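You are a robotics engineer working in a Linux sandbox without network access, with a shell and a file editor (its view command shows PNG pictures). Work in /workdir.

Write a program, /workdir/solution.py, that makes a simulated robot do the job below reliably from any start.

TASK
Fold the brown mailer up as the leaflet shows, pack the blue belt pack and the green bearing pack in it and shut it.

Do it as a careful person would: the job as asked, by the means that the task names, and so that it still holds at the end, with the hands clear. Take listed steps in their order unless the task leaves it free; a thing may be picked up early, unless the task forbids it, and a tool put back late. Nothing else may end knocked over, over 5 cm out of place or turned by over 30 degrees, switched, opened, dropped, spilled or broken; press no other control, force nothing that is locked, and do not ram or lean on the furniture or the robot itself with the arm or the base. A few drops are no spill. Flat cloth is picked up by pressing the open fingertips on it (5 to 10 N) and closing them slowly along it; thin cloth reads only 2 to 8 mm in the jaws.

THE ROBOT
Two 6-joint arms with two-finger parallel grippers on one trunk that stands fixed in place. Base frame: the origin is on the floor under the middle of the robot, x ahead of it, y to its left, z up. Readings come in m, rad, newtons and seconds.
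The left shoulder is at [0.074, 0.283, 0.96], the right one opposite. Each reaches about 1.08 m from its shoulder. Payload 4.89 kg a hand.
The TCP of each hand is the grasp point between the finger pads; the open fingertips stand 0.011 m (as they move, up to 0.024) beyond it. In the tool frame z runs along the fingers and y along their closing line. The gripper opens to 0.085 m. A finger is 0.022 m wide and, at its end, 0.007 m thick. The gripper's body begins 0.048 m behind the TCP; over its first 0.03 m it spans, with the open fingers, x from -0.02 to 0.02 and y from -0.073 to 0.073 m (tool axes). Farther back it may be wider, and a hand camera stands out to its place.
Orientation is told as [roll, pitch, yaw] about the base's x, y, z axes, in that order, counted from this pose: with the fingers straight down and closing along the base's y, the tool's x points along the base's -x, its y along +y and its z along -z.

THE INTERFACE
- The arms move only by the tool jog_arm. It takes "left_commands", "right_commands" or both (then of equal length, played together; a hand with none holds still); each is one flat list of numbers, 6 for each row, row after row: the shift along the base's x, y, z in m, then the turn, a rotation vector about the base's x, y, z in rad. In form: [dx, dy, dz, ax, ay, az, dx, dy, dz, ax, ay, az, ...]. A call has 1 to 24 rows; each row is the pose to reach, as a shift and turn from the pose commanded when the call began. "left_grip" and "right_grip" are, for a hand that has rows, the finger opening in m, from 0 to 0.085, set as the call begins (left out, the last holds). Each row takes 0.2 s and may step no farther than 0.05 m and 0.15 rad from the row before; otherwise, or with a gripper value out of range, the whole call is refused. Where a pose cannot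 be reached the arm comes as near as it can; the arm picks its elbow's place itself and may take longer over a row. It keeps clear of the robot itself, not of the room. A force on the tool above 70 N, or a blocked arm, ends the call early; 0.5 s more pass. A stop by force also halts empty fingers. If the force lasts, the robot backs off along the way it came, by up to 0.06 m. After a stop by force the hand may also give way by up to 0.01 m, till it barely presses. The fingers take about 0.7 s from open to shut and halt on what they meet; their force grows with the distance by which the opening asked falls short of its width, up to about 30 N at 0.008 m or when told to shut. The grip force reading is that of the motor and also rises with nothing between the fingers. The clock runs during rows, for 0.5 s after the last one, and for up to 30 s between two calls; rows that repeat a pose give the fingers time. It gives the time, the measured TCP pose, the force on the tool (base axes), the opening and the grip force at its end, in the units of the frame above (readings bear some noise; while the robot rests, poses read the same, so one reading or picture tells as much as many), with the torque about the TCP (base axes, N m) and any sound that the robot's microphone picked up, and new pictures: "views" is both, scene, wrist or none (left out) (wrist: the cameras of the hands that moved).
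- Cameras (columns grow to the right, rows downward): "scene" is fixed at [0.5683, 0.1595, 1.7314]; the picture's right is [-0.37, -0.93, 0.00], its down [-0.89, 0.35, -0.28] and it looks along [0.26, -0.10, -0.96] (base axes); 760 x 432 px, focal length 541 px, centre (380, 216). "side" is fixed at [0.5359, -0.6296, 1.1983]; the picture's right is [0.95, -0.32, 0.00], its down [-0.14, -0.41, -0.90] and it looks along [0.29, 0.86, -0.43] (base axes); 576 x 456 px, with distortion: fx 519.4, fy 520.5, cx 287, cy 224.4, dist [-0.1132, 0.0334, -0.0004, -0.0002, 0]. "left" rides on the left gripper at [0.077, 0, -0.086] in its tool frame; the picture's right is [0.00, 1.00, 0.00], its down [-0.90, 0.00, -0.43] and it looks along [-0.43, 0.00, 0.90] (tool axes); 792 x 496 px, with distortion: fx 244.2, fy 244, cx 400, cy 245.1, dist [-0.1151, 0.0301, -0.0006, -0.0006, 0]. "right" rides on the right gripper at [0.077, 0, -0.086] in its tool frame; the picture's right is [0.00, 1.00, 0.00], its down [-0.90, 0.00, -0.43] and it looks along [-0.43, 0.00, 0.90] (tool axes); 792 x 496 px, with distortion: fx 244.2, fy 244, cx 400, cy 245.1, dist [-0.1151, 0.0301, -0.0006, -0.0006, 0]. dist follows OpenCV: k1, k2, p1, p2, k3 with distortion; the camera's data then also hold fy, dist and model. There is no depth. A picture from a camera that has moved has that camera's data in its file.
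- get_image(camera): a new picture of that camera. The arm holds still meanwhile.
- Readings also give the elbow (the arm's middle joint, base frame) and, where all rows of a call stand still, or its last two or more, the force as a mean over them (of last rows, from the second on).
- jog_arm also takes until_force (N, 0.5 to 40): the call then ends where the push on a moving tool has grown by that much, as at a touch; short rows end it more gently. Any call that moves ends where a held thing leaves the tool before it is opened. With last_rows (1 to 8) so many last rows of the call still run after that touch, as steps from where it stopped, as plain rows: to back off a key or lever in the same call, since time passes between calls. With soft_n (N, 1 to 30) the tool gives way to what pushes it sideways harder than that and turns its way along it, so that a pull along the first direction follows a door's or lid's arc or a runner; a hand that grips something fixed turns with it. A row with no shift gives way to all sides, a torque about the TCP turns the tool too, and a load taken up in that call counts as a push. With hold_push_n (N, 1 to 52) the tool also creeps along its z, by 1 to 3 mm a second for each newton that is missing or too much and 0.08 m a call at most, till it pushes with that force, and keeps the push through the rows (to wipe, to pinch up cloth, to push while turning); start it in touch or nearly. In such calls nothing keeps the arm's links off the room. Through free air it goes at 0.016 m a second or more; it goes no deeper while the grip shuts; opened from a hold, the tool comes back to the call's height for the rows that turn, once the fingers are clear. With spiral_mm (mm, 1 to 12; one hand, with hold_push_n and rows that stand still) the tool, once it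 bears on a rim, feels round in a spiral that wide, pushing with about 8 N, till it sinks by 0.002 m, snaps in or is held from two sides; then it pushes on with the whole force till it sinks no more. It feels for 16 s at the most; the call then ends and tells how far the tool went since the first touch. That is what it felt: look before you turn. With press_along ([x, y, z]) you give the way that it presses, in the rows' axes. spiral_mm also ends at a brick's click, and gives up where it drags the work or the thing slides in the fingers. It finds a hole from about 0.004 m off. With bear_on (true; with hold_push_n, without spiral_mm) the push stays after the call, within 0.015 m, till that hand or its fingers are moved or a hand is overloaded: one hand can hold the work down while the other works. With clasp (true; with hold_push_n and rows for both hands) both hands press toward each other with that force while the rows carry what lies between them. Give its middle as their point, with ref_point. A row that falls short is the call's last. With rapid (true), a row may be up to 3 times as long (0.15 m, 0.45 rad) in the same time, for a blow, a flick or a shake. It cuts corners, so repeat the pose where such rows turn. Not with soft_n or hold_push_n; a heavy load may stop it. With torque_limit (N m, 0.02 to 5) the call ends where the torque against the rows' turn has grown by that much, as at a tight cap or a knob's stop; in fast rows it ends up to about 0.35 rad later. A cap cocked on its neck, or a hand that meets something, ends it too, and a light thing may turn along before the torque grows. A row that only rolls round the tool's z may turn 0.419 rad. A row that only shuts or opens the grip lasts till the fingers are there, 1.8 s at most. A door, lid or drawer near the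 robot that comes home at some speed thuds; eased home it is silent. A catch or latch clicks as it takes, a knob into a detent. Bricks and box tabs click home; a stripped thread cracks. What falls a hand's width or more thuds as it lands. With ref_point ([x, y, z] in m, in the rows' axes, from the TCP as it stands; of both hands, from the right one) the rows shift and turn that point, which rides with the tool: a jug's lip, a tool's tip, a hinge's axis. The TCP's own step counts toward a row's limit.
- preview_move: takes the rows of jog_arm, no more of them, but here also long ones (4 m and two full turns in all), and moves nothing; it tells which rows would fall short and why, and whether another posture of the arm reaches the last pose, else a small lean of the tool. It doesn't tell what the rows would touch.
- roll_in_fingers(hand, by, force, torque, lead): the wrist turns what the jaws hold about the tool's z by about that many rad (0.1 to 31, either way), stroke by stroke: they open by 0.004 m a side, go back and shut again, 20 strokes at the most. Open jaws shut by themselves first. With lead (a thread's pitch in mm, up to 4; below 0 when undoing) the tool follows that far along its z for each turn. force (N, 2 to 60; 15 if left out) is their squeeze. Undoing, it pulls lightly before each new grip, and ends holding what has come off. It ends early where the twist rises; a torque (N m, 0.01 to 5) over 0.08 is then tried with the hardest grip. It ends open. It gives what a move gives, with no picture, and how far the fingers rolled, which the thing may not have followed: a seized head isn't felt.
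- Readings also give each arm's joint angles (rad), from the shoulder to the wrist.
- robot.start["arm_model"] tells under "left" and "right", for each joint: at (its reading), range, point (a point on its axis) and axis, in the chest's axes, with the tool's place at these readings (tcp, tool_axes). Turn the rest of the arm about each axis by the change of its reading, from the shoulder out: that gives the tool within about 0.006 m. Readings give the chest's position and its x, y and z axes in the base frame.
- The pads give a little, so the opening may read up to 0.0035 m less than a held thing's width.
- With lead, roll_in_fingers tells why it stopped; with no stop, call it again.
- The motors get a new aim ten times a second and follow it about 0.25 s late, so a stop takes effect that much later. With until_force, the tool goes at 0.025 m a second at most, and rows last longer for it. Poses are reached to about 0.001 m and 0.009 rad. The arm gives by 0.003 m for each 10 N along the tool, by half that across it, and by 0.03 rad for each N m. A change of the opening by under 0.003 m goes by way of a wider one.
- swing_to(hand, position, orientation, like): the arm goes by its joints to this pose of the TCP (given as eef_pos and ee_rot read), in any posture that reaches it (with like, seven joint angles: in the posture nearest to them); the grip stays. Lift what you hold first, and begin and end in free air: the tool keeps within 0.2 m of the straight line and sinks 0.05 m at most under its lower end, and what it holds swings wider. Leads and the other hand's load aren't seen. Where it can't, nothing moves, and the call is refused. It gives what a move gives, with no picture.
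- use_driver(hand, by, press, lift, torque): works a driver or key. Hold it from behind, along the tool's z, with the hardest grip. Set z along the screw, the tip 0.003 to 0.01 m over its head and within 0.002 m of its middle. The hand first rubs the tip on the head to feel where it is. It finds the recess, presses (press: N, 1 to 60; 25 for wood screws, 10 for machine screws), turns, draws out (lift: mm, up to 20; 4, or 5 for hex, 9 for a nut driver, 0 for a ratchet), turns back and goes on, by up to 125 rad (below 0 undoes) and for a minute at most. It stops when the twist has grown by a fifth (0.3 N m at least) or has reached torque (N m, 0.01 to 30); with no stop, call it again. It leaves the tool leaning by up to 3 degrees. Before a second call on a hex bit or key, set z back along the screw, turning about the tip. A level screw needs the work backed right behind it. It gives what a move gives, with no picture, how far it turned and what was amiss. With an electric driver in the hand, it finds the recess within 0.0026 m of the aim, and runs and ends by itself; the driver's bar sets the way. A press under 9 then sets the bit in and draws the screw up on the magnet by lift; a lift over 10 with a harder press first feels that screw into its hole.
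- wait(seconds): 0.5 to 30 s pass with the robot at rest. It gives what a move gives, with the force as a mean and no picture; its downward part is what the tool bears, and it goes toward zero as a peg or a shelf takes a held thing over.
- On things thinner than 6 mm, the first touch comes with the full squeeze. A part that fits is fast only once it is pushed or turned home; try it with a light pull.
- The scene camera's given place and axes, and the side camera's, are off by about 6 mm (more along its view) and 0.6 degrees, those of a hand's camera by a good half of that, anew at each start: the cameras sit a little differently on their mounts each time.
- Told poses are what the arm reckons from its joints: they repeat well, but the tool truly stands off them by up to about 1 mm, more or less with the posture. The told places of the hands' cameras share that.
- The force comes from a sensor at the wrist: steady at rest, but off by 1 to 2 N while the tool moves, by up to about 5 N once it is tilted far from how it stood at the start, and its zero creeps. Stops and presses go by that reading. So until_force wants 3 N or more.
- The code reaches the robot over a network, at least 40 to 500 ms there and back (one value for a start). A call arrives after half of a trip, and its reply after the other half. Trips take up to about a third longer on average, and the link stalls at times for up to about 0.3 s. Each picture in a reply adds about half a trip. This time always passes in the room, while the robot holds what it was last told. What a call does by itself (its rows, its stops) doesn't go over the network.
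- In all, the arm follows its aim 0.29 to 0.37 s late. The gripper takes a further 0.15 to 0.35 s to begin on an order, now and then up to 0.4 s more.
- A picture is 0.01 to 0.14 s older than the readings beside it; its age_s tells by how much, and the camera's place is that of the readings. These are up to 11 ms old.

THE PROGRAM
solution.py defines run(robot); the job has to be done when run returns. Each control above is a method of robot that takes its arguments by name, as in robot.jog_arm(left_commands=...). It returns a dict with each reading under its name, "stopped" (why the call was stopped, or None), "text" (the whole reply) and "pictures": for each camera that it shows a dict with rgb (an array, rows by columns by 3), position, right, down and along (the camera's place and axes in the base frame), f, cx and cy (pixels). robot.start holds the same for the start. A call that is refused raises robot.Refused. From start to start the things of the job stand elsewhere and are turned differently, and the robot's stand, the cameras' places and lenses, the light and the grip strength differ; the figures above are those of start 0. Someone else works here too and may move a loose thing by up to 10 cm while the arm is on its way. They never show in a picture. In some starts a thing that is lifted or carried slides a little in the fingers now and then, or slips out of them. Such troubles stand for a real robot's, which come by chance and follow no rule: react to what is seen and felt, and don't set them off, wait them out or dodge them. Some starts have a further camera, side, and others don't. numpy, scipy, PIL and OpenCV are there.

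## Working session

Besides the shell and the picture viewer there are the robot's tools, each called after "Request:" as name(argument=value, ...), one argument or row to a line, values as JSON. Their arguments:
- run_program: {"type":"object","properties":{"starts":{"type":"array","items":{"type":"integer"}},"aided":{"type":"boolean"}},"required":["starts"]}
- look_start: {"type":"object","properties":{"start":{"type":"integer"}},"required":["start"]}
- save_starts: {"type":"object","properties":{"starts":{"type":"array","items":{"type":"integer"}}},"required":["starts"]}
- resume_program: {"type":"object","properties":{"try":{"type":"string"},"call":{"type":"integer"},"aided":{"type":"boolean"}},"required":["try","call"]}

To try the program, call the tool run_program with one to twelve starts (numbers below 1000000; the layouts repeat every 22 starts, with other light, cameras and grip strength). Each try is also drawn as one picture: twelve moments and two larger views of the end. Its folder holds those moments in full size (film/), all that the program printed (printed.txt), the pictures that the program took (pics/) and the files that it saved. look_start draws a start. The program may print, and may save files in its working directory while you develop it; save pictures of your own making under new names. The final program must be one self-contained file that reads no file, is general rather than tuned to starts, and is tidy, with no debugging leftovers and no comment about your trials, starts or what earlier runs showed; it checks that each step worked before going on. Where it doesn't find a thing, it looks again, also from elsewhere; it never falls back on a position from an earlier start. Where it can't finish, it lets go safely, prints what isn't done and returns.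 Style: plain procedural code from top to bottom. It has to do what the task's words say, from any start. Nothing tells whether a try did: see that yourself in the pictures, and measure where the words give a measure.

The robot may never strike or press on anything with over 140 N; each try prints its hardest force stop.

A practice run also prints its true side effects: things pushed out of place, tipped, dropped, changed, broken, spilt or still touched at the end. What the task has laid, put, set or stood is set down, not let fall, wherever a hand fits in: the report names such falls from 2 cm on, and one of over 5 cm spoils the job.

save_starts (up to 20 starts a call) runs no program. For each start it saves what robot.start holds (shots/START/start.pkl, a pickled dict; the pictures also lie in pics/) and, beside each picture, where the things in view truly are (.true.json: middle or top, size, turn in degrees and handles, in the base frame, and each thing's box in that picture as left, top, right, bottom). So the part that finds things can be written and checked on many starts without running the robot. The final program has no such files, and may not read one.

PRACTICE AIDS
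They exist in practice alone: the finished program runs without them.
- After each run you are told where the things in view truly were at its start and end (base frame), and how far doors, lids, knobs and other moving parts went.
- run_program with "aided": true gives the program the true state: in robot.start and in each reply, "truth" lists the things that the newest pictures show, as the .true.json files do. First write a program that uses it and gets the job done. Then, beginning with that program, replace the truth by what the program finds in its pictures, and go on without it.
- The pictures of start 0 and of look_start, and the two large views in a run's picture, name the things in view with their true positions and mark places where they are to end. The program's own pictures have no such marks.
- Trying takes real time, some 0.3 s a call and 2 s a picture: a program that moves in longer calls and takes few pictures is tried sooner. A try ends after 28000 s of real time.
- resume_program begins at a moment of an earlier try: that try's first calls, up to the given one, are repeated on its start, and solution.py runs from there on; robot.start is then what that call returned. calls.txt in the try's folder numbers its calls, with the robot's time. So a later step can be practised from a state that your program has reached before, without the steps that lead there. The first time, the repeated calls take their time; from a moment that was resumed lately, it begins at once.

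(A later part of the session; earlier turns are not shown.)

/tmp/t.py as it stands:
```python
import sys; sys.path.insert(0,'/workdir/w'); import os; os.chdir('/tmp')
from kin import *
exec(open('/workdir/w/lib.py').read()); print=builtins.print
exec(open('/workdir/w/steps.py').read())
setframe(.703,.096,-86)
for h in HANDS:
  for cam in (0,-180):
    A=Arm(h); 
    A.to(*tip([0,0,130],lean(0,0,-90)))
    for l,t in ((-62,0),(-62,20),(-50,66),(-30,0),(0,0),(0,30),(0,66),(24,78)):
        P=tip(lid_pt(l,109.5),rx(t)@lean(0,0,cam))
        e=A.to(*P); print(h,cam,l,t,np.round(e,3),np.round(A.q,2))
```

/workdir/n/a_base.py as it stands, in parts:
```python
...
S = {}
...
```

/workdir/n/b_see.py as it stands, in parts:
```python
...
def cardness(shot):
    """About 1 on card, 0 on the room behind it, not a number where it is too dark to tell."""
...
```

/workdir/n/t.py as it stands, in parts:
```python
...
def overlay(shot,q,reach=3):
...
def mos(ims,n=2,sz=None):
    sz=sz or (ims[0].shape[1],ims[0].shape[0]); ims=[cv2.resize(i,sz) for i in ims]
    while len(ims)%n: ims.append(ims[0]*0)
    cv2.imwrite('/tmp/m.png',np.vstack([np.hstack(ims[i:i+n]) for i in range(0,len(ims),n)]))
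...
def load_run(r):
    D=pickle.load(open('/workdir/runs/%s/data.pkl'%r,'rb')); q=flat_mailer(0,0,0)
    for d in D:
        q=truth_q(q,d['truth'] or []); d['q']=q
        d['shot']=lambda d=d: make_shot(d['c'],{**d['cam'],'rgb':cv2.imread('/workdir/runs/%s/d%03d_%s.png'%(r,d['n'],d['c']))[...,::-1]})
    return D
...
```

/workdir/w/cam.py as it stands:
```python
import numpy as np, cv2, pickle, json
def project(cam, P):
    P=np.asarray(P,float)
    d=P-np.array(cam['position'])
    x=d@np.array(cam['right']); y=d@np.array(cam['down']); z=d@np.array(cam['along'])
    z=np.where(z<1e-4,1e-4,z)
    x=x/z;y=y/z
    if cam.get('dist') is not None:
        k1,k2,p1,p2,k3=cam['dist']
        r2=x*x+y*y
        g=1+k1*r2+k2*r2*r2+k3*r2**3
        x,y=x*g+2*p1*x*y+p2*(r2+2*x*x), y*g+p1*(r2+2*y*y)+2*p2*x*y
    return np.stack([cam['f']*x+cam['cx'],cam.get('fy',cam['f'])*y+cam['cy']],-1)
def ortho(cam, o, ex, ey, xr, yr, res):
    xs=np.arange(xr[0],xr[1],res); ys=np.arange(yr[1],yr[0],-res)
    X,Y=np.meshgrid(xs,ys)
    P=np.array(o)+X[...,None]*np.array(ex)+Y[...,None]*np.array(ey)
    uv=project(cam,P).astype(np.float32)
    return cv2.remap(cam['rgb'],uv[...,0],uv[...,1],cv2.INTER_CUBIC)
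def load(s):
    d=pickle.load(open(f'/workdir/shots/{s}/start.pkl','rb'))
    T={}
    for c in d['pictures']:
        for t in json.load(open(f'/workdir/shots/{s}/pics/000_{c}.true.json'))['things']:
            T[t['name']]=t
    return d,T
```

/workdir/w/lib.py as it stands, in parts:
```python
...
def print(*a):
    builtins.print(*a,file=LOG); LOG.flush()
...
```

```bash
cd /workdir && sed -n 1,400p n/d_steps.py
```

```text
# ---------------------------------------------------------------- finding the blank

def find_blank():
    """Find the flat blank roughly, with any camera, from higher up if need be."""
    for attempt in range(3):
        for camera in ('scene',) + HANDS:
            shot, = take(camera)
            q = spot_blank(shot)
            if q is None or not learn_card(shot, q):
                continue
            q, agree, _ = fit_mailer([shot], q, {'x': 20, 'y': 20, 'yaw': 10, 'z': 20}, (16, 10, 6, 4, 3))
            if agree > 0.7:
                S['mailer'] = q
                return shot
        both(lambda h: (vec(450 + 100 * attempt, -SIDE[h] * (450 - 250 * attempt), 1080), DOWN))
    raise GiveUp('the flat mailer was not found')


def calibrate(shots, height_slack):
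    """Find how the hand cameras sit on their mounts, and with that where the blank lies."""
    slack = {(h, i): 3 if i < 3 else 0.35 for h in HANDS for i in range(6)}
    guess = {**S['mailer'], **dict.fromkeys(slack, 0.0)}
    return fit_mailer(shots, guess, {**slack, 'x': 20, 'y': 20, 'yaw': 3, 'z': height_slack})[:2]


def survey():
    """Look at the blank from several sides; find the table's edge and the packs."""
    for _ in range(3):
        first, shots = find_blank(), []
        q = S['mailer']
        for swing in (55, -55):
            both(lambda h: (vec(q['x'] - 70, q['y'] - SIDE[h] * 150, q['z'] + 195), rz(SIDE[h] * swing) @ DOWN), 0)
            shots += take(*HANDS)
        for shot in shots:
            learn_card(shot, q)
        S['mailer'], agree = calibrate(shots, 20)
        edge = find_edge(shots, S['mailer'])
        if agree > 0.7 and edge:
            break
    else:
        raise GiveUp('the mailer and the edge of its table could not be made out')
    S['survey'], S['edge'] = (shots, S['mailer']), edge
    for name in PACKS:
        S[name] = find_pack(shots + [first], S['mailer'], name, to_base((0, 100, 0)), 450)


def overhang():
    """How far the middle of the base lies behind the table's edge, and how far it is turned from it."""
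    yaw, point = S['edge']
    return (to_base((0, 0, 0))[:2] - point) @ vec(-sin(yaw), cos(yaw)), wrap(S['mailer']['yaw'] - yaw)


def corner(h, end, gap, z):
    """A shut finger in the corner behind (end 1) or before (end -1) a side panel of the flat blank."""
    pose = lambda tilt, z: tip((SIDE[h] * (148 + gap), end * (56 + gap), z), lean(tilt, -90), offset=(11 * end, 0, 0))
    tilt = next((t for t in range(10, 40, 3) if reach_to_spare(h, pose(t, 110)) > 20), 40)
    return pose(tilt if end > 0 else 0, z)


def reach_corners(end):
    """Bring the fingers down just over two corners, following the blank if it is moved meanwhile."""
    low = False
    for _ in range(8):
        before = S['mailer']
        both(lambda h: corner(h, end, 5, 14 if low else 110), 0)
        look()
        still = np.hypot(S['mailer']['x'] - before['x'], S['mailer']['y'] - before['y']) < (5 if low else 12)
        if low and still:
            return
        if low:
            both(lambda h: here(h, (0, 0, 96)))
            look()
        low = still
    raise GiveUp('the mailer does not lie still')


def feel_table():
    """Touch the table beside the blank, and correct the cameras by its true height."""
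    for _ in range(3):
        reach_corners(1)
        heights = []
        for h in HANDS:
            go(h, corner(h, 1, 5, -12), until_force=3, pause=0)
            p, R = measured(h)
            heights.append((p + R @ vec(11, 0, tip_depth(0)))[2] + 0.4)
        if abs(heights[0] - heights[1]) < 1.8:
            break
    else:
        raise GiveUp('the fingers did not get down beside the mailer')
    now = S['mailer']
    shots, surveyed = S.pop('survey')
    S['mailer'] = {**surveyed, 'z': np.mean(heights)}
    q, _ = calibrate(shots, 0.01)
    S['edge'] = find_edge(shots, q) or S['edge']
    S['mailer'] = {**q, **{k: now[k] + q[k] - surveyed[k] for k in ('x', 'y', 'yaw')}}


def drag_blank(end):
    """With the fingers in two corners, bring the blank square to the table's edge, its front wall over it."""
    start = S['mailer']
    yaw, point = S['edge']
    along, inward = vec(cos(yaw), sin(yaw)), vec(-sin(yaw), cos(yaw))
    offset = np.clip(to_base((0, 0, 0))[:2] @ along, -150, -100)
    goal = offset * along + (point @ inward + INSET) * inward
    change = {'x': goal[0] - start['x'], 'y': goal[1] - start['y'], 'yaw': wrap(yaw - start['yaw'])}
    paths = {h: [] for h in HANDS}
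    for t in np.linspace(0, 1, 8):
        S['mailer'] = {**start, **{k: start[k] + t * d for k, d in change.items()}}
        for h in HANDS:
            paths[h].append(corner(h, end, 0, 0.2))
    move(paths, step=12)
    both(lambda h: [corner(h, end, 3, 2), corner(h, end, 3, 100)])
    look()


def bring_to_edge():
    """Have the blank lie with its front over the table's edge, where a finger can get under it."""
    for _ in range(4):
        inset, skew = overhang()
        if abs(inset - INSET) < 4 and abs(skew) < 2:
            return
        end = 1 if inset + 2.6 * abs(skew) > INSET + 2 else -1
        if tip_of('left')[2] > 10:
            reach_corners(end)
            both(lambda h: corner(h, end, 5, 0.2), until_force=8)
        drag_blank(end)
    raise GiveUp("the mailer could not be brought to the table's edge")


# ---------------------------------------------------------------- walls and ears

def raise_back_wall():
    """Tip the blank over the table's edge, slip a finger under the lid and swing the back wall up."""
    under = lean(63, 180, 0)
    holder = lambda x, y, z: tip((x, y, z), lean(52, -90), 60, (11, 0, 0))

    def arc(a):
        swing, gap = 20 * np.clip((a - 30) / 60, 0, 1), np.interp(a, [10, 60, 140], [12, 9, 10])
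        point = (-72, 56.5 + 118 * cos(a) + gap * sin(a), 1.5 + 118 * sin(a) - gap * cos(a))
        return tip(point, lean(63, 180 - swing, -swing))

    move({'left': tip((-175, 175, 67), under), 'right': holder(0, -100, 25)}, {'right': 60}, pause=0)
    go('right', holder(0, -100, -24), step=8)
    go('left', [tip((-150, 175, 42), under), tip((-72, 175, 14), under)], step=20, pause=0)
    go('right', holder(0, -100, 10), step=8, pause=0)
    go('right', [holder(0, -100, 55), holder(-10, -8, 55), holder(-10, -8, 20)], pause=0)
    bear_down('right', 28)
    go('left', [arc(a) for a in range(20, 131, 10)])
    go('left', [arc(a) for a in (135, 140, 143, 146)], pause=2)
    away = tip((-190, 135, 100), lean(63, 160, -20))
    go('left', [arc(a) for a in range(130, 49, -10)] + [away, home('left')])
    ease_off('right', 64)
    go('right', [holder(-10, -8, 50), holder(0, -130, 80), holder(150, -150, 100)])


def base_holder(h, x, y, z):
    return tip((SIDE[h] * x, y, z), lean(), 40)


def hold_base(h):
    go(h, [base_holder(h, *p) for p in ((200, 5, 130), (32, 5, 110), (32, 17, 50), (32, 17, 14))], 40)
    bear_down(h, 25)


def free_base(h):
    ease_off(h, 44)
    go(h, [base_holder(h, 32, 10, 50), base_holder(h, 32, 5, 110), home(h)], 0)


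def raise_front_wall():
    """From under the overhang, swing the front wall up and well past upright, so that it stays."""
    finger = lambda x, y, z: tip((x, y, z), lean(45, -90))

    def arc(a):
        r, gap = np.interp(a, [0, 90], [50, 42]), np.interp(a, [0, 45, 90, 135, 180], [15, 13, 9, 2, 9])
        return finger(62, -56.5 - r * cos(a) - gap * sin(a), 1.5 + r * sin(a) - gap * cos(a))

    go('right', [finger(150, -150, 100), finger(62, -150, 40), finger(62, -150, -22), finger(62, -112, -22)], 0)
    go('right', [arc(a) for a in range(10, 161, 10)])
    go('right', [arc(a) for a in range(165, 186, 5)], until_force=12, pause=0)
    away = [finger(62, -120, 60), finger(90, -120, 110), tip((190, -30, 130), lean(20, 0))]
    go('right', [arc(a) for a in range(165, 59, -15)] + away)


def fold_ear(h, wall):
    """Push an ear round its crease until it nearly lies on its wall; it springs back to square."""
    s, end, tilt = SIDE[h], (1 if wall == 'back' else -1), S['mailer'][wall]
    up, inward, out = vec(0, end * cos(tilt), sin(tilt)), vec(0, -end * sin(tilt), cos(tilt)), vec(s, 0, 0)
    crease = vec(s * 90, end * 56.5, 1.5) + 24 * up

    def point(a, gap=10):
        return crease + 36 * (cos(a) * out + sin(a) * inward) + gap * (sin(a) * out - cos(a) * inward)

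    def hand(a):
        pitch = np.interp(a, [30, 120], [-end * (95 - tilt), 12 * (end > 0)])
        return rx(pitch) @ lean(np.interp(a, [30, 110], [45, 25]), outward(h))

    behind = point(0, 28)
    go(h, [tip((s * 180, behind[1], 110), hand(0)), tip((s * 175, behind[1], 50), hand(0)), tip(behind, hand(0))], 0)
    go(h, [tip(point(a), hand(a)) for a in np.linspace(0, 160, 12)])
    away = [tip((s * 150, end * 45, 45), hand(60)), tip((s * 180, end * 45, 110), hand(60))]
    go(h, [tip(point(a), hand(a)) for a in np.linspace(145, 60, 6)] + away)


def bend_wing(h):
    """Give a wing of the lid a first bend, so that the hand gets past it to the back ear."""
    finger = lambda x, before: tip(on_panel('lid', (SIDE[h] * x, 180, before)), lean(50, outward(h)))
    go(h, [finger(175, 50), finger(165, -22), finger(113, -22), finger(113, 70), finger(180, 70)], 0, step=30)


def fold_ears(h):
    fold(lambda: fold_ear(h, 'front'), [h], f'the {h} front ear', **{h + ' front ear': 83})
    if S['mailer'][h + ' wing'] < 12:
        bend_wing(h)
    fold(lambda: fold_ear(h, 'back'), [h], f'the {h} back ear', **{h + ' back ear': 83, h + ' wing': 47})


def lift_side(h):
    """From under the overhang, crease a side panel so that it stands off the table."""
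    s = SIDE[h]
    finger = lambda x, y, z: tip((s * x, y, z), lean(50, -90))

    def arc(a):
        gap = np.interp(a, [0, 90], [13, 8])
        return finger(93.3 + 95 * cos(a) + gap * sin(a), np.interp(a, [0, 15], [-46, -40]),
                      1.5 + 95 * sin(a) - gap * cos(a))

    go(h, [finger(190, -90, 100), finger(188, -80, -25), finger(188, -47, -25)], 0)
    go(h, [arc(a) for a in range(0, 81, 10)])
    away = [shifted(arc(20), (0, -45, 0)), shifted(arc(20), (s * 40, -45, 90)), tip((s * 220, -20, 135), lean(15, -90))]
    go(h, [arc(a) for a in range(70, 19, -10)] + away)


def right_walls(h):
    """Push the long walls back up, which the folding of their ears has bent outward."""
    for end in (1, -1):
        finger = lambda x, y, z: tip((SIDE[h] * x, end * y, z), rx(-end * 20) @ lean(45, outward(h)))
        go(h, [finger(180, 100, 110), finger(150, 100, 50), finger(76, 100, 42)], 0, pause=0)
        go(h, finger(76, 66, 42), step=12)
        go(h, [finger(76, 100, 42), finger(150, 100, 50), finger(180, 100, 110)], pause=0)
    go(h, home(h))


# ---------------------------------------------------------------- rolling the sides

def hold_ears(h):
    """Pinch the tips of two ears and draw them down, which sets both long walls upright."""
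    jaws = lambda x, y, z: tip((SIDE[h] * x, y, z), lean(35, -90))
    for y in (11.5, 14.5, 8.5, 11.5):
        go(h, [jaws(150, -40, 120), jaws(94, -20, 80), jaws(93, y, 27)], 26)
        go(h, jaws(91, y, 27), 0, pause=3)
        go(h, jaws(91, y - 1, 0), step=5, until_force=36)
        _, y, z = tip_of(h)
        go(h, jaws(91, y - 1, z - 1), step=4)
        if z < 14 and opening_of(h) > 1.5:
            S['mailer'] = {**S['mailer'], 'front': 90.0, 'back': 88.0}
            look(OTHER[h])
            if min(S['mailer']['front'], S['mailer']['back']) > 82:
                return
        free_ears(h)
        S['mailer'] = {**S['mailer'], 'front': 80.0, 'back': 72.0}
        look()
    raise GiveUp('the long walls could not be set upright')


def free_ears(h):
    go(h, [here(h, (0, 0, 2)), here(h, (0, -25, 60)), here(h, (SIDE[h] * 70, -40, 110)), home(h)], 24)


def lean_lid_back(h):
    """Bend the lid back, out of the way of the inner walls and the packs."""
    s, R = SIDE[h], lean(30, -90)
    arc = lambda a: tip((s * 30, 56.5 + 80 * sin(a) - 6 * cos(a), 59.5 + 80 * cos(a) + 6 * sin(a)), R)
    go(h, [tip((s * 150, 0, 170), R), tip((s * 30, 0, 150), R), arc(-10)] + [arc(a) for a in range(0, 101, 10)], 0)
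    go(h, [arc(a) for a in range(95, 9, -15)] + [tip((s * 150, 0, 170), R), home(h)])


def inner_wall_point(bend, r):
    """A point r along the inner wall when that is bent so far from the outer wall, and the wall's normal."""
    top = min(0.62 * bend, 45 + 0.25 * bend)
    crease = vec(93.3 - 6.8 * sin(top), 59.5 + 6.8 * cos(top))
    return crease + r * vec(-sin(bend), cos(bend)), vec(cos(bend), sin(bend))


def wrap_side(h):
    """One open finger raises a side and rolls its inner wall over; then the jaws close on both walls."""
    s = SIDE[h]
    hand = lambda tilt: lean(tilt, outward(h)) @ ry(-15)
    finger = lambda x, z, tilt=48, opening=59: tip((s * x, -4, z), hand(tilt), opening, (0, s * (opening / 2 + 3), -1))
    arc = lambda a: (93.3 + 99 * cos(a) + 4.5 * sin(a), 1.5 + 99 * sin(a) - 4.5 * cos(a))
    go(h, [finger(*p, 48, 30) for p in ((245, 120), (232, 42), (205, 42), arc(30), arc(45))], 30, pause=0)
    path = [finger(*arc(a)) for a in range(50, 91, 10)]
    for bend in range(10, 91, 10):
        point, normal = inner_wall_point(bend, np.interp(bend, [20, 50, 80, 90], [32, 22, 22, 30]))
        path.append(finger(*(point + 4.5 * normal), np.interp(bend, [60, 90], [48, 42])))
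    go(h, path, 59)
    for bend in (100, 120, 135, 150, 165):
        point, normal = inner_wall_point(bend, np.interp(bend, [120, 150], [36, 48]))
        inner, outer = point + 1.5 * normal, vec(95.3, np.interp(bend, [120, 150], [24, 11]))
        span, middle = outer - inner, (outer + inner) / 2
        width = np.linalg.norm(span)
        pose = tip((s * middle[0], -4, middle[1]), hand(np.degrees(np.arctan2(-span[1], span[0]))), width)
        go(h, pose, pause=0)
        if np.linalg.norm(S['reply'][h + '_force']) > 25:
            raise GiveUp(f'the {h} inner wall is caught on its way down')
        go(h, pose, width, pause=2)
    go(h, tip((s * 89.5, -4, 15), hand(0)), 0, step=3, pause=3)
    if not 6 < opening_of(h) < 14:
        raise GiveUp(f'the {h} side did not roll over')


def latch_side(h, ear_hand=None):
    """With the jaws still round the roll, press it down with the palm until its tabs click home."""
    jaws = lambda y, z, tilt: tip((SIDE[h] * 89.5, y, z), lean(tilt, -90))
    set_grip(h, 13)
    go(h, [jaws(12, 27, 30), jaws(34, 34, 48)], step=8)
    go(h, jaws(34, 14, 48), until_force=8, pause=0)
    set_grip(h, 7)
    press(h, 25)
    if ear_hand:
        set_grip(ear_hand, 24)
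    for attempt in range(4):
        if attempt:
            press(h, 12, 13)
            press(h, 6, 0)
            press(h, 6, 7.5)
        press(h, 45 if attempt < 2 else 52, pause=8)
        if S['clicks']:
            press(h, 8, 0)
            return
    raise GiveUp(f'the tabs of the {h} side did not click home')


def roll_side(h, ear_hand=None):
    S['clicks'] = 0
    wrap_side(h)
    latch_side(h, ear_hand)
    square = ('outer', 'top', 'inner', 'front ear', 'back ear')
    S['mailer'] = {**S['mailer'], **{f'{h} {name}': 90.0 for name in square}, 'front': 88.0, 'back': 86.0}


def release_roll(h):
    ease_off(h, 34, (0, -6, 14))
    go(h, [here(h, (0, -35, 50)), here(h, (SIDE[h] * 90, -45, 105)), home(h)])


def slide_onto_table():
    """Slide the box, by its left roll, fully onto the table and midway between the packs."""
    sides = [to_mailer(S[name][1])[0] for name in PACKS if S[name]]
    middle = np.mean(sides) if len(sides) == 2 else 0
    place = to_base((0, 0, 0)) @ frame()[0][:, 0]
    by = vec(np.clip(place + np.clip(middle, -60, 60), -165, -80) - place, 68 - overhang()[0], 0)
    go('left', here('left', by), step=15, hold_push_n=2, press_along=[0, 0, -1])
    S['mailer'] = {**S['mailer'], **dict(zip('xy', to_base(by)))}
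    release_roll('left')


# ---------------------------------------------------------------- packing

def seek_pack(name):
    """Where a pack lies now: looked for where it was, then all round, then from elsewhere."""
    views = [(0, 135), (120, 170), (-40, 220)]
    for attempt, (y, z) in enumerate(views):
        if attempt:
            both(lambda h: tip((SIDE[h] * 230, y, z), lean(25, -90)))
        shots = take(*HANDS)
        found = S[name] and find_pack(shots, S['mailer'], name, S[name][1], 190)
        found = found or find_pack(shots + take('scene'), S['mailer'], name, to_base((0, 120, 0)), 450)
        if found:
            S[name] = found
            if attempt:
                both(home)
            return
    raise GiveUp(f'the {name} pack was not found')


def pack_place(name):
    """Middle of a pack and the azimuth of its length, in the mailer's frame."""
    _, place, yaw = S[name]
    return to_mailer(place) * [1, 1, 0], wrap(yaw - S['mailer']['yaw'], 180)


def in_box(name):
    x, y, _ = pack_place(name)[0]
    return abs(x) < 85 and abs(y) < 55


def grip_pose(grip, middle, azimuth, height):
    """The hand's pose on a pack that lies so, with the pack's underside at this height."""
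    camera = azimuth + grip['camera']
    point = middle + rz(camera) @ vec(grip['shift'], 0, height + grip['low'] + 11 * sin(grip['tilt']))
    return tip(point, lean(grip['tilt'], camera, camera), grip['width'])


def grips_on(name, h, camera, tilt):
    """The ways to use one lean of a hand on a pack, each with its cost.

    A 'stow' grip suits the box, after a 'shift' the pack is gripped anew, and a 'pull' only draws it from behind.
    The blue pack is stowed by its upper half, or the hand's knuckles would wedge between the long walls.
```

```bash
cd /workdir && sed -n 400,760p n/d_steps.py
```

```text
    The blue pack is stowed by its upper half, or the hand's knuckles would wedge between the long walls.
    """
    across = camera % 180 == 0
    depth, width = PACKS[name] if across else PACKS[name][::-1]
    grip = {'hand': h, 'camera': camera, 'tilt': tilt, 'use': 'shift', 'shift': 0, 'low': 3.5, 'width': width,
            'open': min(85, width + (12 if in_box(name) else 22)), 'azimuth': pack_place(name)[1]}
    apart = min(width - 16, 50)
    grips = [(120 + tilt, {**grip, 'use': 'pull', 'shift': -depth / 2 - 19 - tilt / 4, 'width': apart, 'open': apart})]
    if width < 80 and tilt < 45:
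        grips += [(30 + tilt + width / 9, grip)] + [(44 + tilt, {**grip, 'shift': depth / 2 - 14})] * across
    if across == (name == 'blue') and not tilt:
        grips.append((0, {**grip, 'use': 'stow', 'low': 8 if across else 3.5}))
    return grips


def choose_grip(name):
    """The plainest grip on a pack that an arm can reach and that keeps the hand off the mailer."""
    middle, azimuth = pack_place(name)
    choices = []
    for h in HANDS:
        detour = 100 * (SIDE[h] * middle[0] < -60) - SIDE[h] * middle[0] / 99
        for camera in range(-270, 91, 90):
            for tilt in (0, 15, 25, 33, 41, 50) if -205 < azimuth + camera < 25 else ():
                choices += [(cost + detour, grip) for cost, grip in grips_on(name, h, camera, tilt)]
    for _, grip in sorted(choices, key=lambda c: c[0]):
        poses = [over_pack(grip, name, 0)] + ([pulled(grip, name)] if grip['use'] == 'pull' else [])
        if all(reach_to_spare(grip['hand'], pose) > 15 and clearance(pose, grip['open']) > 3 for pose in poses):
            return grip
    if in_box(name):
        return min(choices, key=lambda c: c[0])[1]
    raise GiveUp(f'the {name} pack lies where no hand can take it')


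def held_place(name, grip):
    """Like pack_place, but with the azimuth counted from the end that the grip was chosen for."""
    middle, azimuth = pack_place(name)
    return middle, grip['azimuth'] + wrap(azimuth - grip['azimuth'], 180)


def over_pack(grip, name, back):
    p, R = grip_pose(grip, *held_place(name, grip), 3 * in_box(name))
    return p - back * R[:, 2], R


def pulled(grip, name):
    """Where the hand is when it has drawn the pack nearer."""
    way = held_place(name, grip)[1] + grip['camera']
    return shifted(over_pack(grip, name, 0), (85 * cos(way), 85 * sin(way), 0))


def spot_from_above(name, grip, span):
    """Look at a pack from the hand over it. True if it lies about where it was thought to, and within reach."""
    _, place, yaw = S[name]
    S[name] = find_pack(take(grip['hand']), S['mailer'], name, place, span)
    return (S[name] and np.linalg.norm(S[name][1] - place) < 25 and abs(wrap(S[name][2] - yaw, 180)) < 12
            and reach_to_spare(grip['hand'], over_pack(grip, name, 0)) > 6)


def pick_up(name):
    """Come down on a pack, looking at it on the way, and grip it. Gives the grip, or None for a new try."""
    grip = choose_grip(name)
    h = grip['hand']
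    back = next((d for d in (110, 85, 60) if reach_to_spare(h, over_pack(grip, name, d)) > 5), 40)
    hover = over_pack(grip, name, back)
    x, y, _ = to_mailer(hover[0])
    way = [] if in_box(name) else [(to_base((SIDE[h] * max(abs(x), 230), min(y, 120), 150)), hover[1])]
    go(h, way + [hover], 85)
    if spot_from_above(name, grip, 170):
        go(h, over_pack(grip, name, 32 + 30 * in_box(name)), grip['open'])
        if spot_from_above(name, grip, 130) and go(h, [over_pack(grip, name, d) for d in (20, 0)], until_force=9):
            if grip['use'] == 'pull':
                go(h, pulled(grip, name), step=15)
                go(h, here(h, (0, 0, 45)), pause=0)
                S[name] = find_pack(take(h), S['mailer'], name, S[name][1], 170)
            else:
                set_grip(h, 0)
                if holding(grip):
                    return grip
        go(h, [here(h), here(h), here(h, (0, 0, 70))], grip['open'], pause=0)
    go(h, way + [home(h)])
    return None


def holding(grip):
    return -6 < opening_of(grip['hand']) - grip['width'] < 3


def carry(name, grip):
    """Set the pack down in the box or, if the grip does not allow that, beside it for a new grip."""
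    h, s, stowing = grip['hand'], SIDE[grip['hand']], grip['use'] == 'stow'
    middle, azimuth = held_place(name, grip)
    camera = azimuth + grip['camera']
    if stowing:
        camera = -90 if name == 'green' else 0 if camera > -90 else -180
    else:
        camera = np.clip(camera, -170, -10)
    at = lambda x, y, z, a=camera - grip['camera']: grip_pose(grip, vec(x, y, 0), a, z)
    x, y, z = (s * 225, 25, -3) if not stowing else (0, -1.5, 4.5) if name == 'blue' else (0, -20, 0)
    if in_box(name):
        path = [at(*middle[:2], 22, azimuth)] + ([] if stowing else [at(0, 0, 75), at(x, y, 75)])
    else:
        wide = s * max(s * middle[0], 225)
        path = [at(*middle[:2], 10, azimuth), at(wide, min(middle[1], 200), 10, azimuth), at(s * 225, 25, 10)]
        if stowing:
            path += [at(s * 185, y, 10), at(s * 175, y, 75), at(x, y, 75)]
    if go(h, path + [at(x, y, 22 if stowing else 10)], carrying=True) and holding(grip):
        go(h, at(x, y, z), until_force=4, pause=0, carrying=True)
        if name == 'green' and stowing and tip_of(h)[2] > 16:
            go(h, [at(x, y, 22), at(x, y - 7, 22), at(x, y - 7, z)], until_force=4, pause=0, carrying=True)
    S[name] = (0, to_base((*tip_of(h)[:2], 16)), S['mailer']['yaw'] + camera - grip['camera'])
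    go(h, here(h, (0, 0, 0.5)), grip['width'] + (5 if name == 'blue' else 8), pause=3)
    go(h, [here(h, (0, 0, max(0, 120 - tip_of(h)[2]))), home(h)])


def push_blue_back():
    """With two fingers, which also set it straight, push the blue pack back to make room for the green one."""
    (x, y, _), azimuth = pack_place('blue')
    fingers = lambda y, z: tip((np.clip(x, -20, 20), y, z), lean(), 36)
    start = max(y - 40 - 30 * abs(sin(azimuth)), -41)
    go('left', [fingers(-20, 120), fingers(start, 70), fingers(start, 28)], 36)
    if go('left', fingers(start, 9), until_force=6, pause=0):
        go('left', fingers(-6, 9), step=12)
    go('left', [here('left', (0, -4, 1)), fingers(-16, 110), home('left')])


def lies_right(name):
    (x, y, _), azimuth = pack_place(name)
    length, width = PACKS[name]
    half_x = (length * cos(azimuth) + width * abs(sin(azimuth))) / 2
    half_y = (length * abs(sin(azimuth)) + width * cos(azimuth)) / 2
    return abs(x) + half_x < 78 and (y - half_y > 2 if name == 'blue' else y - half_y > -48 and y + half_y < 12)


def stow(name):
    for _ in range(10):
        if S[name] is None:
            seek_pack(name)
        (x, y, _), azimuth = pack_place(name)
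        if in_box(name) and lies_right(name):
            return
        if name == 'blue' and abs(x) < 22 and 25 * abs(sin(azimuth)) - 7 < y < 55 and abs(azimuth) < 25:
            push_blue_back()
        else:
            grip = pick_up(name)
            if grip is None:
                continue
            carry(name, grip)
        look()
        seek_pack(name)
    raise GiveUp(f'the {name} pack could not be laid in the box')


# ---------------------------------------------------------------- shutting

def on_lid(angle, along, before=0, x=0):
    """A point so far along the lid and before its inner face; the angle counts from upright."""
    return vec(x, 56.5 - along * sin(angle) - before * cos(angle), 59.5 + along * cos(angle) - before * sin(angle))


def lid_angle():
    return S['mailer']['back'] + S['mailer']['lid'] - 90


def hold_box(y):
    """The right hand holds the box down by its right roll."""
    finger = lambda x, z: tip((x, y, z), lean(20, 0, 0), offset=(-11, 0, 0))
    go('right', [finger(150, 120), finger(88, 85), finger(88, 70)], 0)
    bear_down('right', 18)


def free_box():
    ease_off('right')
    go('right', [here('right', (60, 0, 50)), home('right')])


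def on_flap(lid, tilt, along):
    """The left jaws on the flap, their tips so far along it from its crease."""
    return tip(on_lid(lid, 109.5) + along * vec(0, -sin(tilt), cos(tilt)), rx(tilt) @ lean(camera=-180))


def take_lid():
    """Raise the lid with open jaws astride its flap, and pinch it."""
    def astride(lid, tilt, depth, gap=0):
        point = on_lid(lid, 161) - depth * vec(0, -sin(tilt), cos(tilt)) - (28.5 - gap) * vec(0, cos(tilt), sin(tilt))
        return tip(point, rx(tilt) @ lean(camera=-180), 60)

    start = min(lid_angle(), -10)
    tilt = lambda lid: np.interp(lid, [-50, -10], [15, 0])
    approach = [astride(start, tilt(start), depth, 14) for depth in (-40, -25, 20)]
    go('left', [shifted(approach[0], (-120, -60, 10))] + approach[1:], 60)
    go('left', [astride(a, tilt(a), np.interp(a, [-45, -5], [20, 44])) for a in np.linspace(start, 0, 7)])
    go('left', on_flap(0, 0, -12), 24, step=12)
    set_grip('left', 0)
    if not 1.5 < opening_of('left') < 7:
        raise GiveUp('the lid was not caught')


def crease_wings():
    """While the left hand holds the lid, the right one wipes each wing flat; it springs back to square."""
    ease_off('right')
    go('right', [here('right', (50, -20, 40)), tip((150, -40, 135), lean(65, -90))], pause=0)
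    for s in (1, -1):
        finger = lambda x, before: tip(on_lid(0, 74, before, s * x), lean(65, -90), offset=(-11, 0, 0))
        go('right', [finger(145, 75), finger(145, 7)], pause=0)
        go('right', [finger(*p) for p in ((135, 8), (125, 16), (112, 28), (90, 34), (70, 34), (56, 26), (50, 16))], step=10)
        go('right', finger(48, 3), until_force=5, pause=0)
        go('right', [finger(50, 25), finger(56, 45), finger(56, 75)], step=15, pause=0)
    go('right', [tip((150, -40, 135), lean(65, -90)), home('right')])


def crease_flap():
    """Bend the flap far over, then bring the lid forward so that it stays near upright."""
    set_grip('left', 12)
    go('left', on_flap(0, 0, 4), pause=0)
    set_grip('left', 0)
    go('left', [on_flap(a, np.interp(a, [-62, 0], [58, 0]), 4) for a in range(-8, -63, -6)])
    go('left', [on_flap(a, np.interp(a, [-56, 0, 16], [58, 62, 70]), 4) for a in range(-56, 17, 8)])
    go('left', [on_flap(a, 64, 4) for a in (6, -4)], pause=0)
    set_grip('left', 40)
    go('left', [on_flap(-4, 64, 80), tip((-110, -60, 220), rx(30) @ lean(camera=-180)), home('left')])


def shut_lid():
    """One open finger brings the lid down while the other turns the flap in behind the front wall."""
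    R = lean(camera=-180)
    rear = lambda y, z: tip((-20, y - 35, z), R, 70)
    behind = lambda lid, below: rear(*on_lid(lid, 109.5 - below, -1.5)[1:])
    start = lid_angle()
    _, y, z = on_lid(start, 109.5)
    go('left', [tip((-170, 30, 225), R), rear(y + 14, max(z + 52, 200)), rear(y + 14, z - 22)], 85)
    go('left', [behind(a, 22) for a in np.linspace(start, 58, 8)], 78)
    go('left', here('left'), 70, pause=2)
    go('left', [behind(58, 50), behind(58, 76)], step=8)
    go('left', [behind(*p) for p in ((62, 76), (66, 74), (72, 70), (76, 58), (82, 52), (88, 50))], step=4)
    go('left', rear(-2, 50), until_force=14, pause=0)
    go('left', [rear(-2, 130), tip((-170, -10, 200), R), home('left')])


# ---------------------------------------------------------------- the job

def fold_walls():
    fold(raise_back_wall, ['left'], 'the back wall', back=72, left_wing=18)
    hold_base('left')
    fold(raise_front_wall, ['right'], 'the front wall', front=80)


def fold_all_ears():
    fold_ears('right')
    free_base('left')
    look()
    hold_base('right')
    fold_ears('left')


def prepare_sides():
    fold(lambda: lift_side('left'), ['left'], 'the left side', left_outer=35)
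    right_walls('left')
    free_base('right')
    look(front=80, back=72)
    hold_ears('right')
    fold(lambda: lean_lid_back('left'), ['left'], 'the lid', lid=-52)


def roll_left():
    roll_side('left', 'right')
    free_ears('right')
    look('right')


def roll_right():
    fold(lambda: lift_side('right'), ['right'], 'the right side', right_outer=35)
    roll_side('right')
    release_roll('right')
    slide_onto_table()
    look()


def pack_both():
    for name in PACKS:
        stow(name)


def crease_lid():
    hold_box(-42)
    take_lid()
    crease_wings()
    hold_box(-30)
    crease_flap()
    free_box()
    S['mailer'] = {**S['mailer'], 'back': 90.0, 'lid': -5.0, 'flap': 58.0, 'left wing': 90.0, 'right wing': 90.0}
    look()
    if any(stands_out(S['shots'], S['mailer'], h + ' wing') for h in HANDS):
        raise GiveUp('a wing of the lid would not fold')


def is_shut():
    """Whether the lid is down, with neither its wings nor its flap left outside."""
    if not look(lid=90, flap=90) or lid_angle() < 85:
        return False
    for name in ('left wing', 'right wing', 'flap'):
        if stands_out(S['shots'], S['mailer'], name):
            raise GiveUp(f"the lid's {name} is outside")
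    return True


def shut():
    for _ in range(3):
        hold_box(-15)
        shut_lid()
        free_box()
        if is_shut():
            return
    raise GiveUp('the lid would not stay shut')


def let_go():
    """Open the hands and take them up and away."""
    for h in HANDS:
        try:
            S['aim'][h] = measured(h)
            go(h, (S['aim'][h][0] + vec(0, 0, 2), S['aim'][h][1]), min(85, opening_of(h) + 20), pause=3)
            p, R = measured(h)
            S['aim'][h] = p, R
            go(h, [(p - 50 * R[:, 2], R), (p - 50 * R[:, 2] + vec(-20, 0, 70), R)], until_force=15)
        except (GiveUp, S['robot'].Refused):
            print(f'The {h} hand could not be drawn back.')


def run(robot):
    S.update(robot=robot, reply=robot.start, clicks=0)
    S['aim'] = {h: measured(h) for h in HANDS}
    try:
        survey()
        feel_table()
        bring_to_edge()
        fold_walls()
        fold_all_ears()
        prepare_sides()
        roll_left()
        roll_right()
        pack_both()
        crease_lid()
        shut()
        print('The mailer is folded, packed and shut.')
    except (GiveUp, robot.Refused) as trouble:
        let_go()
        print(f'Not done, the mailer is not packed and shut: {trouble}.')
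```

```bash
cd /workdir && ls runs/043_start13 | head -80; ./lg 043_start13 . 200 'LOOK|GIVE|==|off'; cat n/M.py
```

```text
calls.txt
d001_scene.png
d003_left.png
d004_right.png
d006_left.png
d007_right.png
d009_left.png
d010_right.png
d012_left.png
d013_right.png
d018_left.png
d019_right.png
d033_left.png
d041_right.png
d045_right.png
d050_right.png
d053_left.png
d054_right.png
d061_left.png
d062_scene.png
d063_left.png
d064_right.png
data.pkl
film
film.png
log.txt
pics
printed.txt
solution.py
states.txt
/workdir/runs/043_start13
== survey call 0 
== feel_table call 7 edge 139.1 -11.1
   LOOK #10 reach_corners ok=1 a=0.85 (750 162 -101.4) off(-0.2 -1.0 0.2 t0) back=-0
   LOOK #13 reach_corners ok=1 a=0.73 (750 161 -101.2) off(-0.7 -1.3 0.0 t0) back=-0
== bring_to_edge call 15 edge 140.3 -10.9
   LOOK #19 drag_blank ok=1 a=0.85 (640 147 -90.4) off(-0.2 -0.4 0.1 t0) back=0
== fold_walls call 19 edge 30.1 -0.2
   LOOK #33 fold_walls ok=1 a=0.79 (634 148 -91.0) off(0.5 0.1 0.5 t0) front=-1 lbe=-5(0) lw=18
   LOOK #41 fold_walls ok=1 a=0.51 (635 145 -91.2) off(-2.6 0.1 0.7 t0) front=79 back=71 lfe=-8(-0) lbe=-5(0) lw=18 rfe=-8(0) rbe=-5(0)
== fold_all_ears call 41 edge 25.5 -0.9
   LOOK #45 fold_ears ok=1 a=0.71 (636 145 -91.0) off(-2.0 -0.4 0.4 t0) front=71(81) back=71 lfe=-8(-0) lbe=-5(0) lw=18
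   LOOK #50 fold_ears ok=1 a=0.70 (637 145 -91.0) off(-1.9 -1.1 0.4 t0) front=71 back=65 lfe=-8(-0) lbe=-5(-0) lw=18 rw=52(47)
   LOOK #54 fold_all_ears ok=1 a=0.66 (636 146 -90.8) off(-1.8 -0.5 0.2 t0) lfe=-8(-0) lbe=-5(-0) lw=18 rw=52(44)
GIVE UP GiveUp('the mailer is not to be seen as it should be')
off(-2.0 -0.3 0.2 t0) front=68 back=65 rw=52
Not done, the mailer is not packed and shut: the mailer is not to be seen as it should be.
import cv2,numpy as np,sys
def M(fs,out='/tmp/a.png',sz=(792,496),n=2):
    ims=[cv2.resize(cv2.imread(f) if isinstance(f,str) else f,sz) for f in fs]
    while len(ims)%n: ims.append(ims[0]*0)
    cv2.imwrite(out,np.vstack([np.hstack(ims[i:i+n]) for i in range(0,len(ims),n)]))
if __name__=='__main__': M(['/workdir/runs/'+a for a in sys.argv[1:]],n=2 if len(sys.argv)<6 else 3,sz=(792,496) if len(sys.argv)<6 else (528,330))
```

```bash
cd /workdir && cat > /tmp/t1.py <<'E'
exec(open('/workdir/n/t.py').read())
import base64
def states(r):
    out={}
    for l in open('/workdir/runs/%s/states.txt'%r):
        a=l.split(); out[a[0]]=pickle.loads(base64.b64decode(a[2]))
    return out
r='043_start13'; D=load_run(r); st=states(r); S.update(st['fold_all_ears'])
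print({k:v for k,v in S.items() if isinstance(k,tuple)})
ims=[]
for d in D:
    if d['n'] in (41,45,61):
        sh=d['shot'](); q={**S['mailer'],**{k:v for k,v in d['q'].items() if k!='z'}}
        ims.append(overlay(sh,q)); c=cardness(sh); im=np.dstack([np.nan_to_num(c)*255]*3).astype(np.uint8); im[np.isnan(c)]=(0,0,160); ims.append(im)
mos(ims)
E
python3 /tmp/t1.py; cat >> n/t.py <<'E'
import base64
def states(r):
    out={}
    for l in open('/workdir/runs/%s/states.txt'%r):
        a=l.split(); out[a[0]]=pickle.loads(base64.b64decode(a[2]))
    return out
def cardim(sh):
    c=cardness(sh); im=np.dstack([np.nan_to_num(c)*255]*3).astype(np.uint8); im[np.isnan(c)]=(0,0,160); return im
E
```

```text
{('card', 'scene'): (np.float32(0.21604252), np.float32(0.3202176)), ('card', 'left'): (np.float32(0.1409185), np.float32(0.25566316)), ('card', 'right'): (np.float32(0.19274569), np.float32(0.28500438))}
```

View /tmp/m.png

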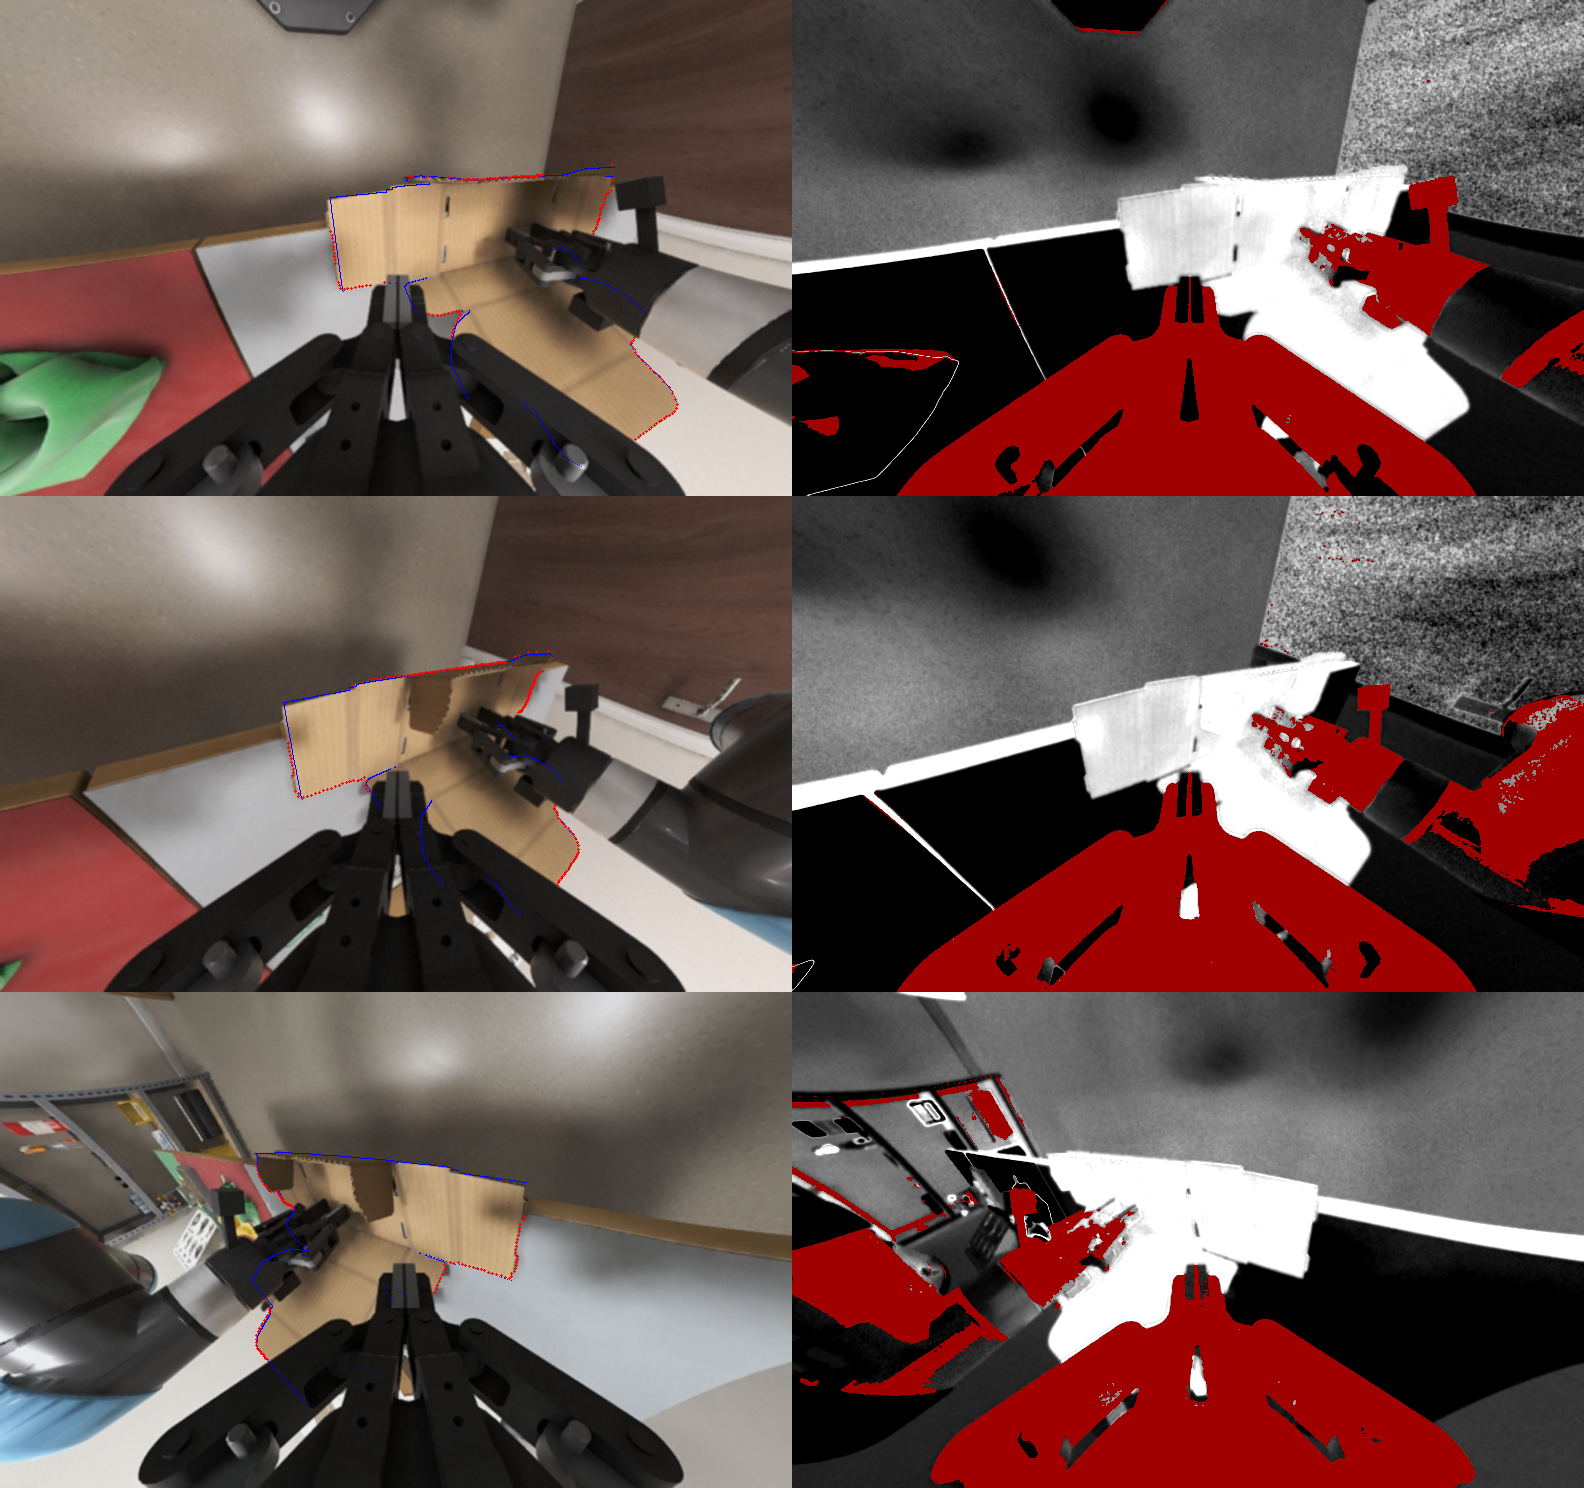

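```bash
cd /workdir && ls shots/0 shots/0/pics | head -20; python3 - <<'E'
import cv2,numpy as np,glob
ims=[]
for s in range(24):
    f=glob.glob('/workdir/shots/%d/pics/*scene.png'%s)[0]; im=cv2.resize(cv2.imread(f),(380,216)); cv2.putText(im,str(s),(5,20),0,0.7,(0,255,255),2); ims.append(im)
cv2.imwrite('/tmp/a.png',np.vstack([np.hstack(ims[i:i+4]) for i in range(0,24,4)]))
E
```

```text
shots/0:
pics
start.pkl

shots/0/pics:
000_left.json
000_left.png
000_left.true.json
000_right.json
000_right.png
000_right.true.json
000_scene.json
000_scene.png
000_scene.true.json
000_side.json
000_side.png
000_side.true.json
```

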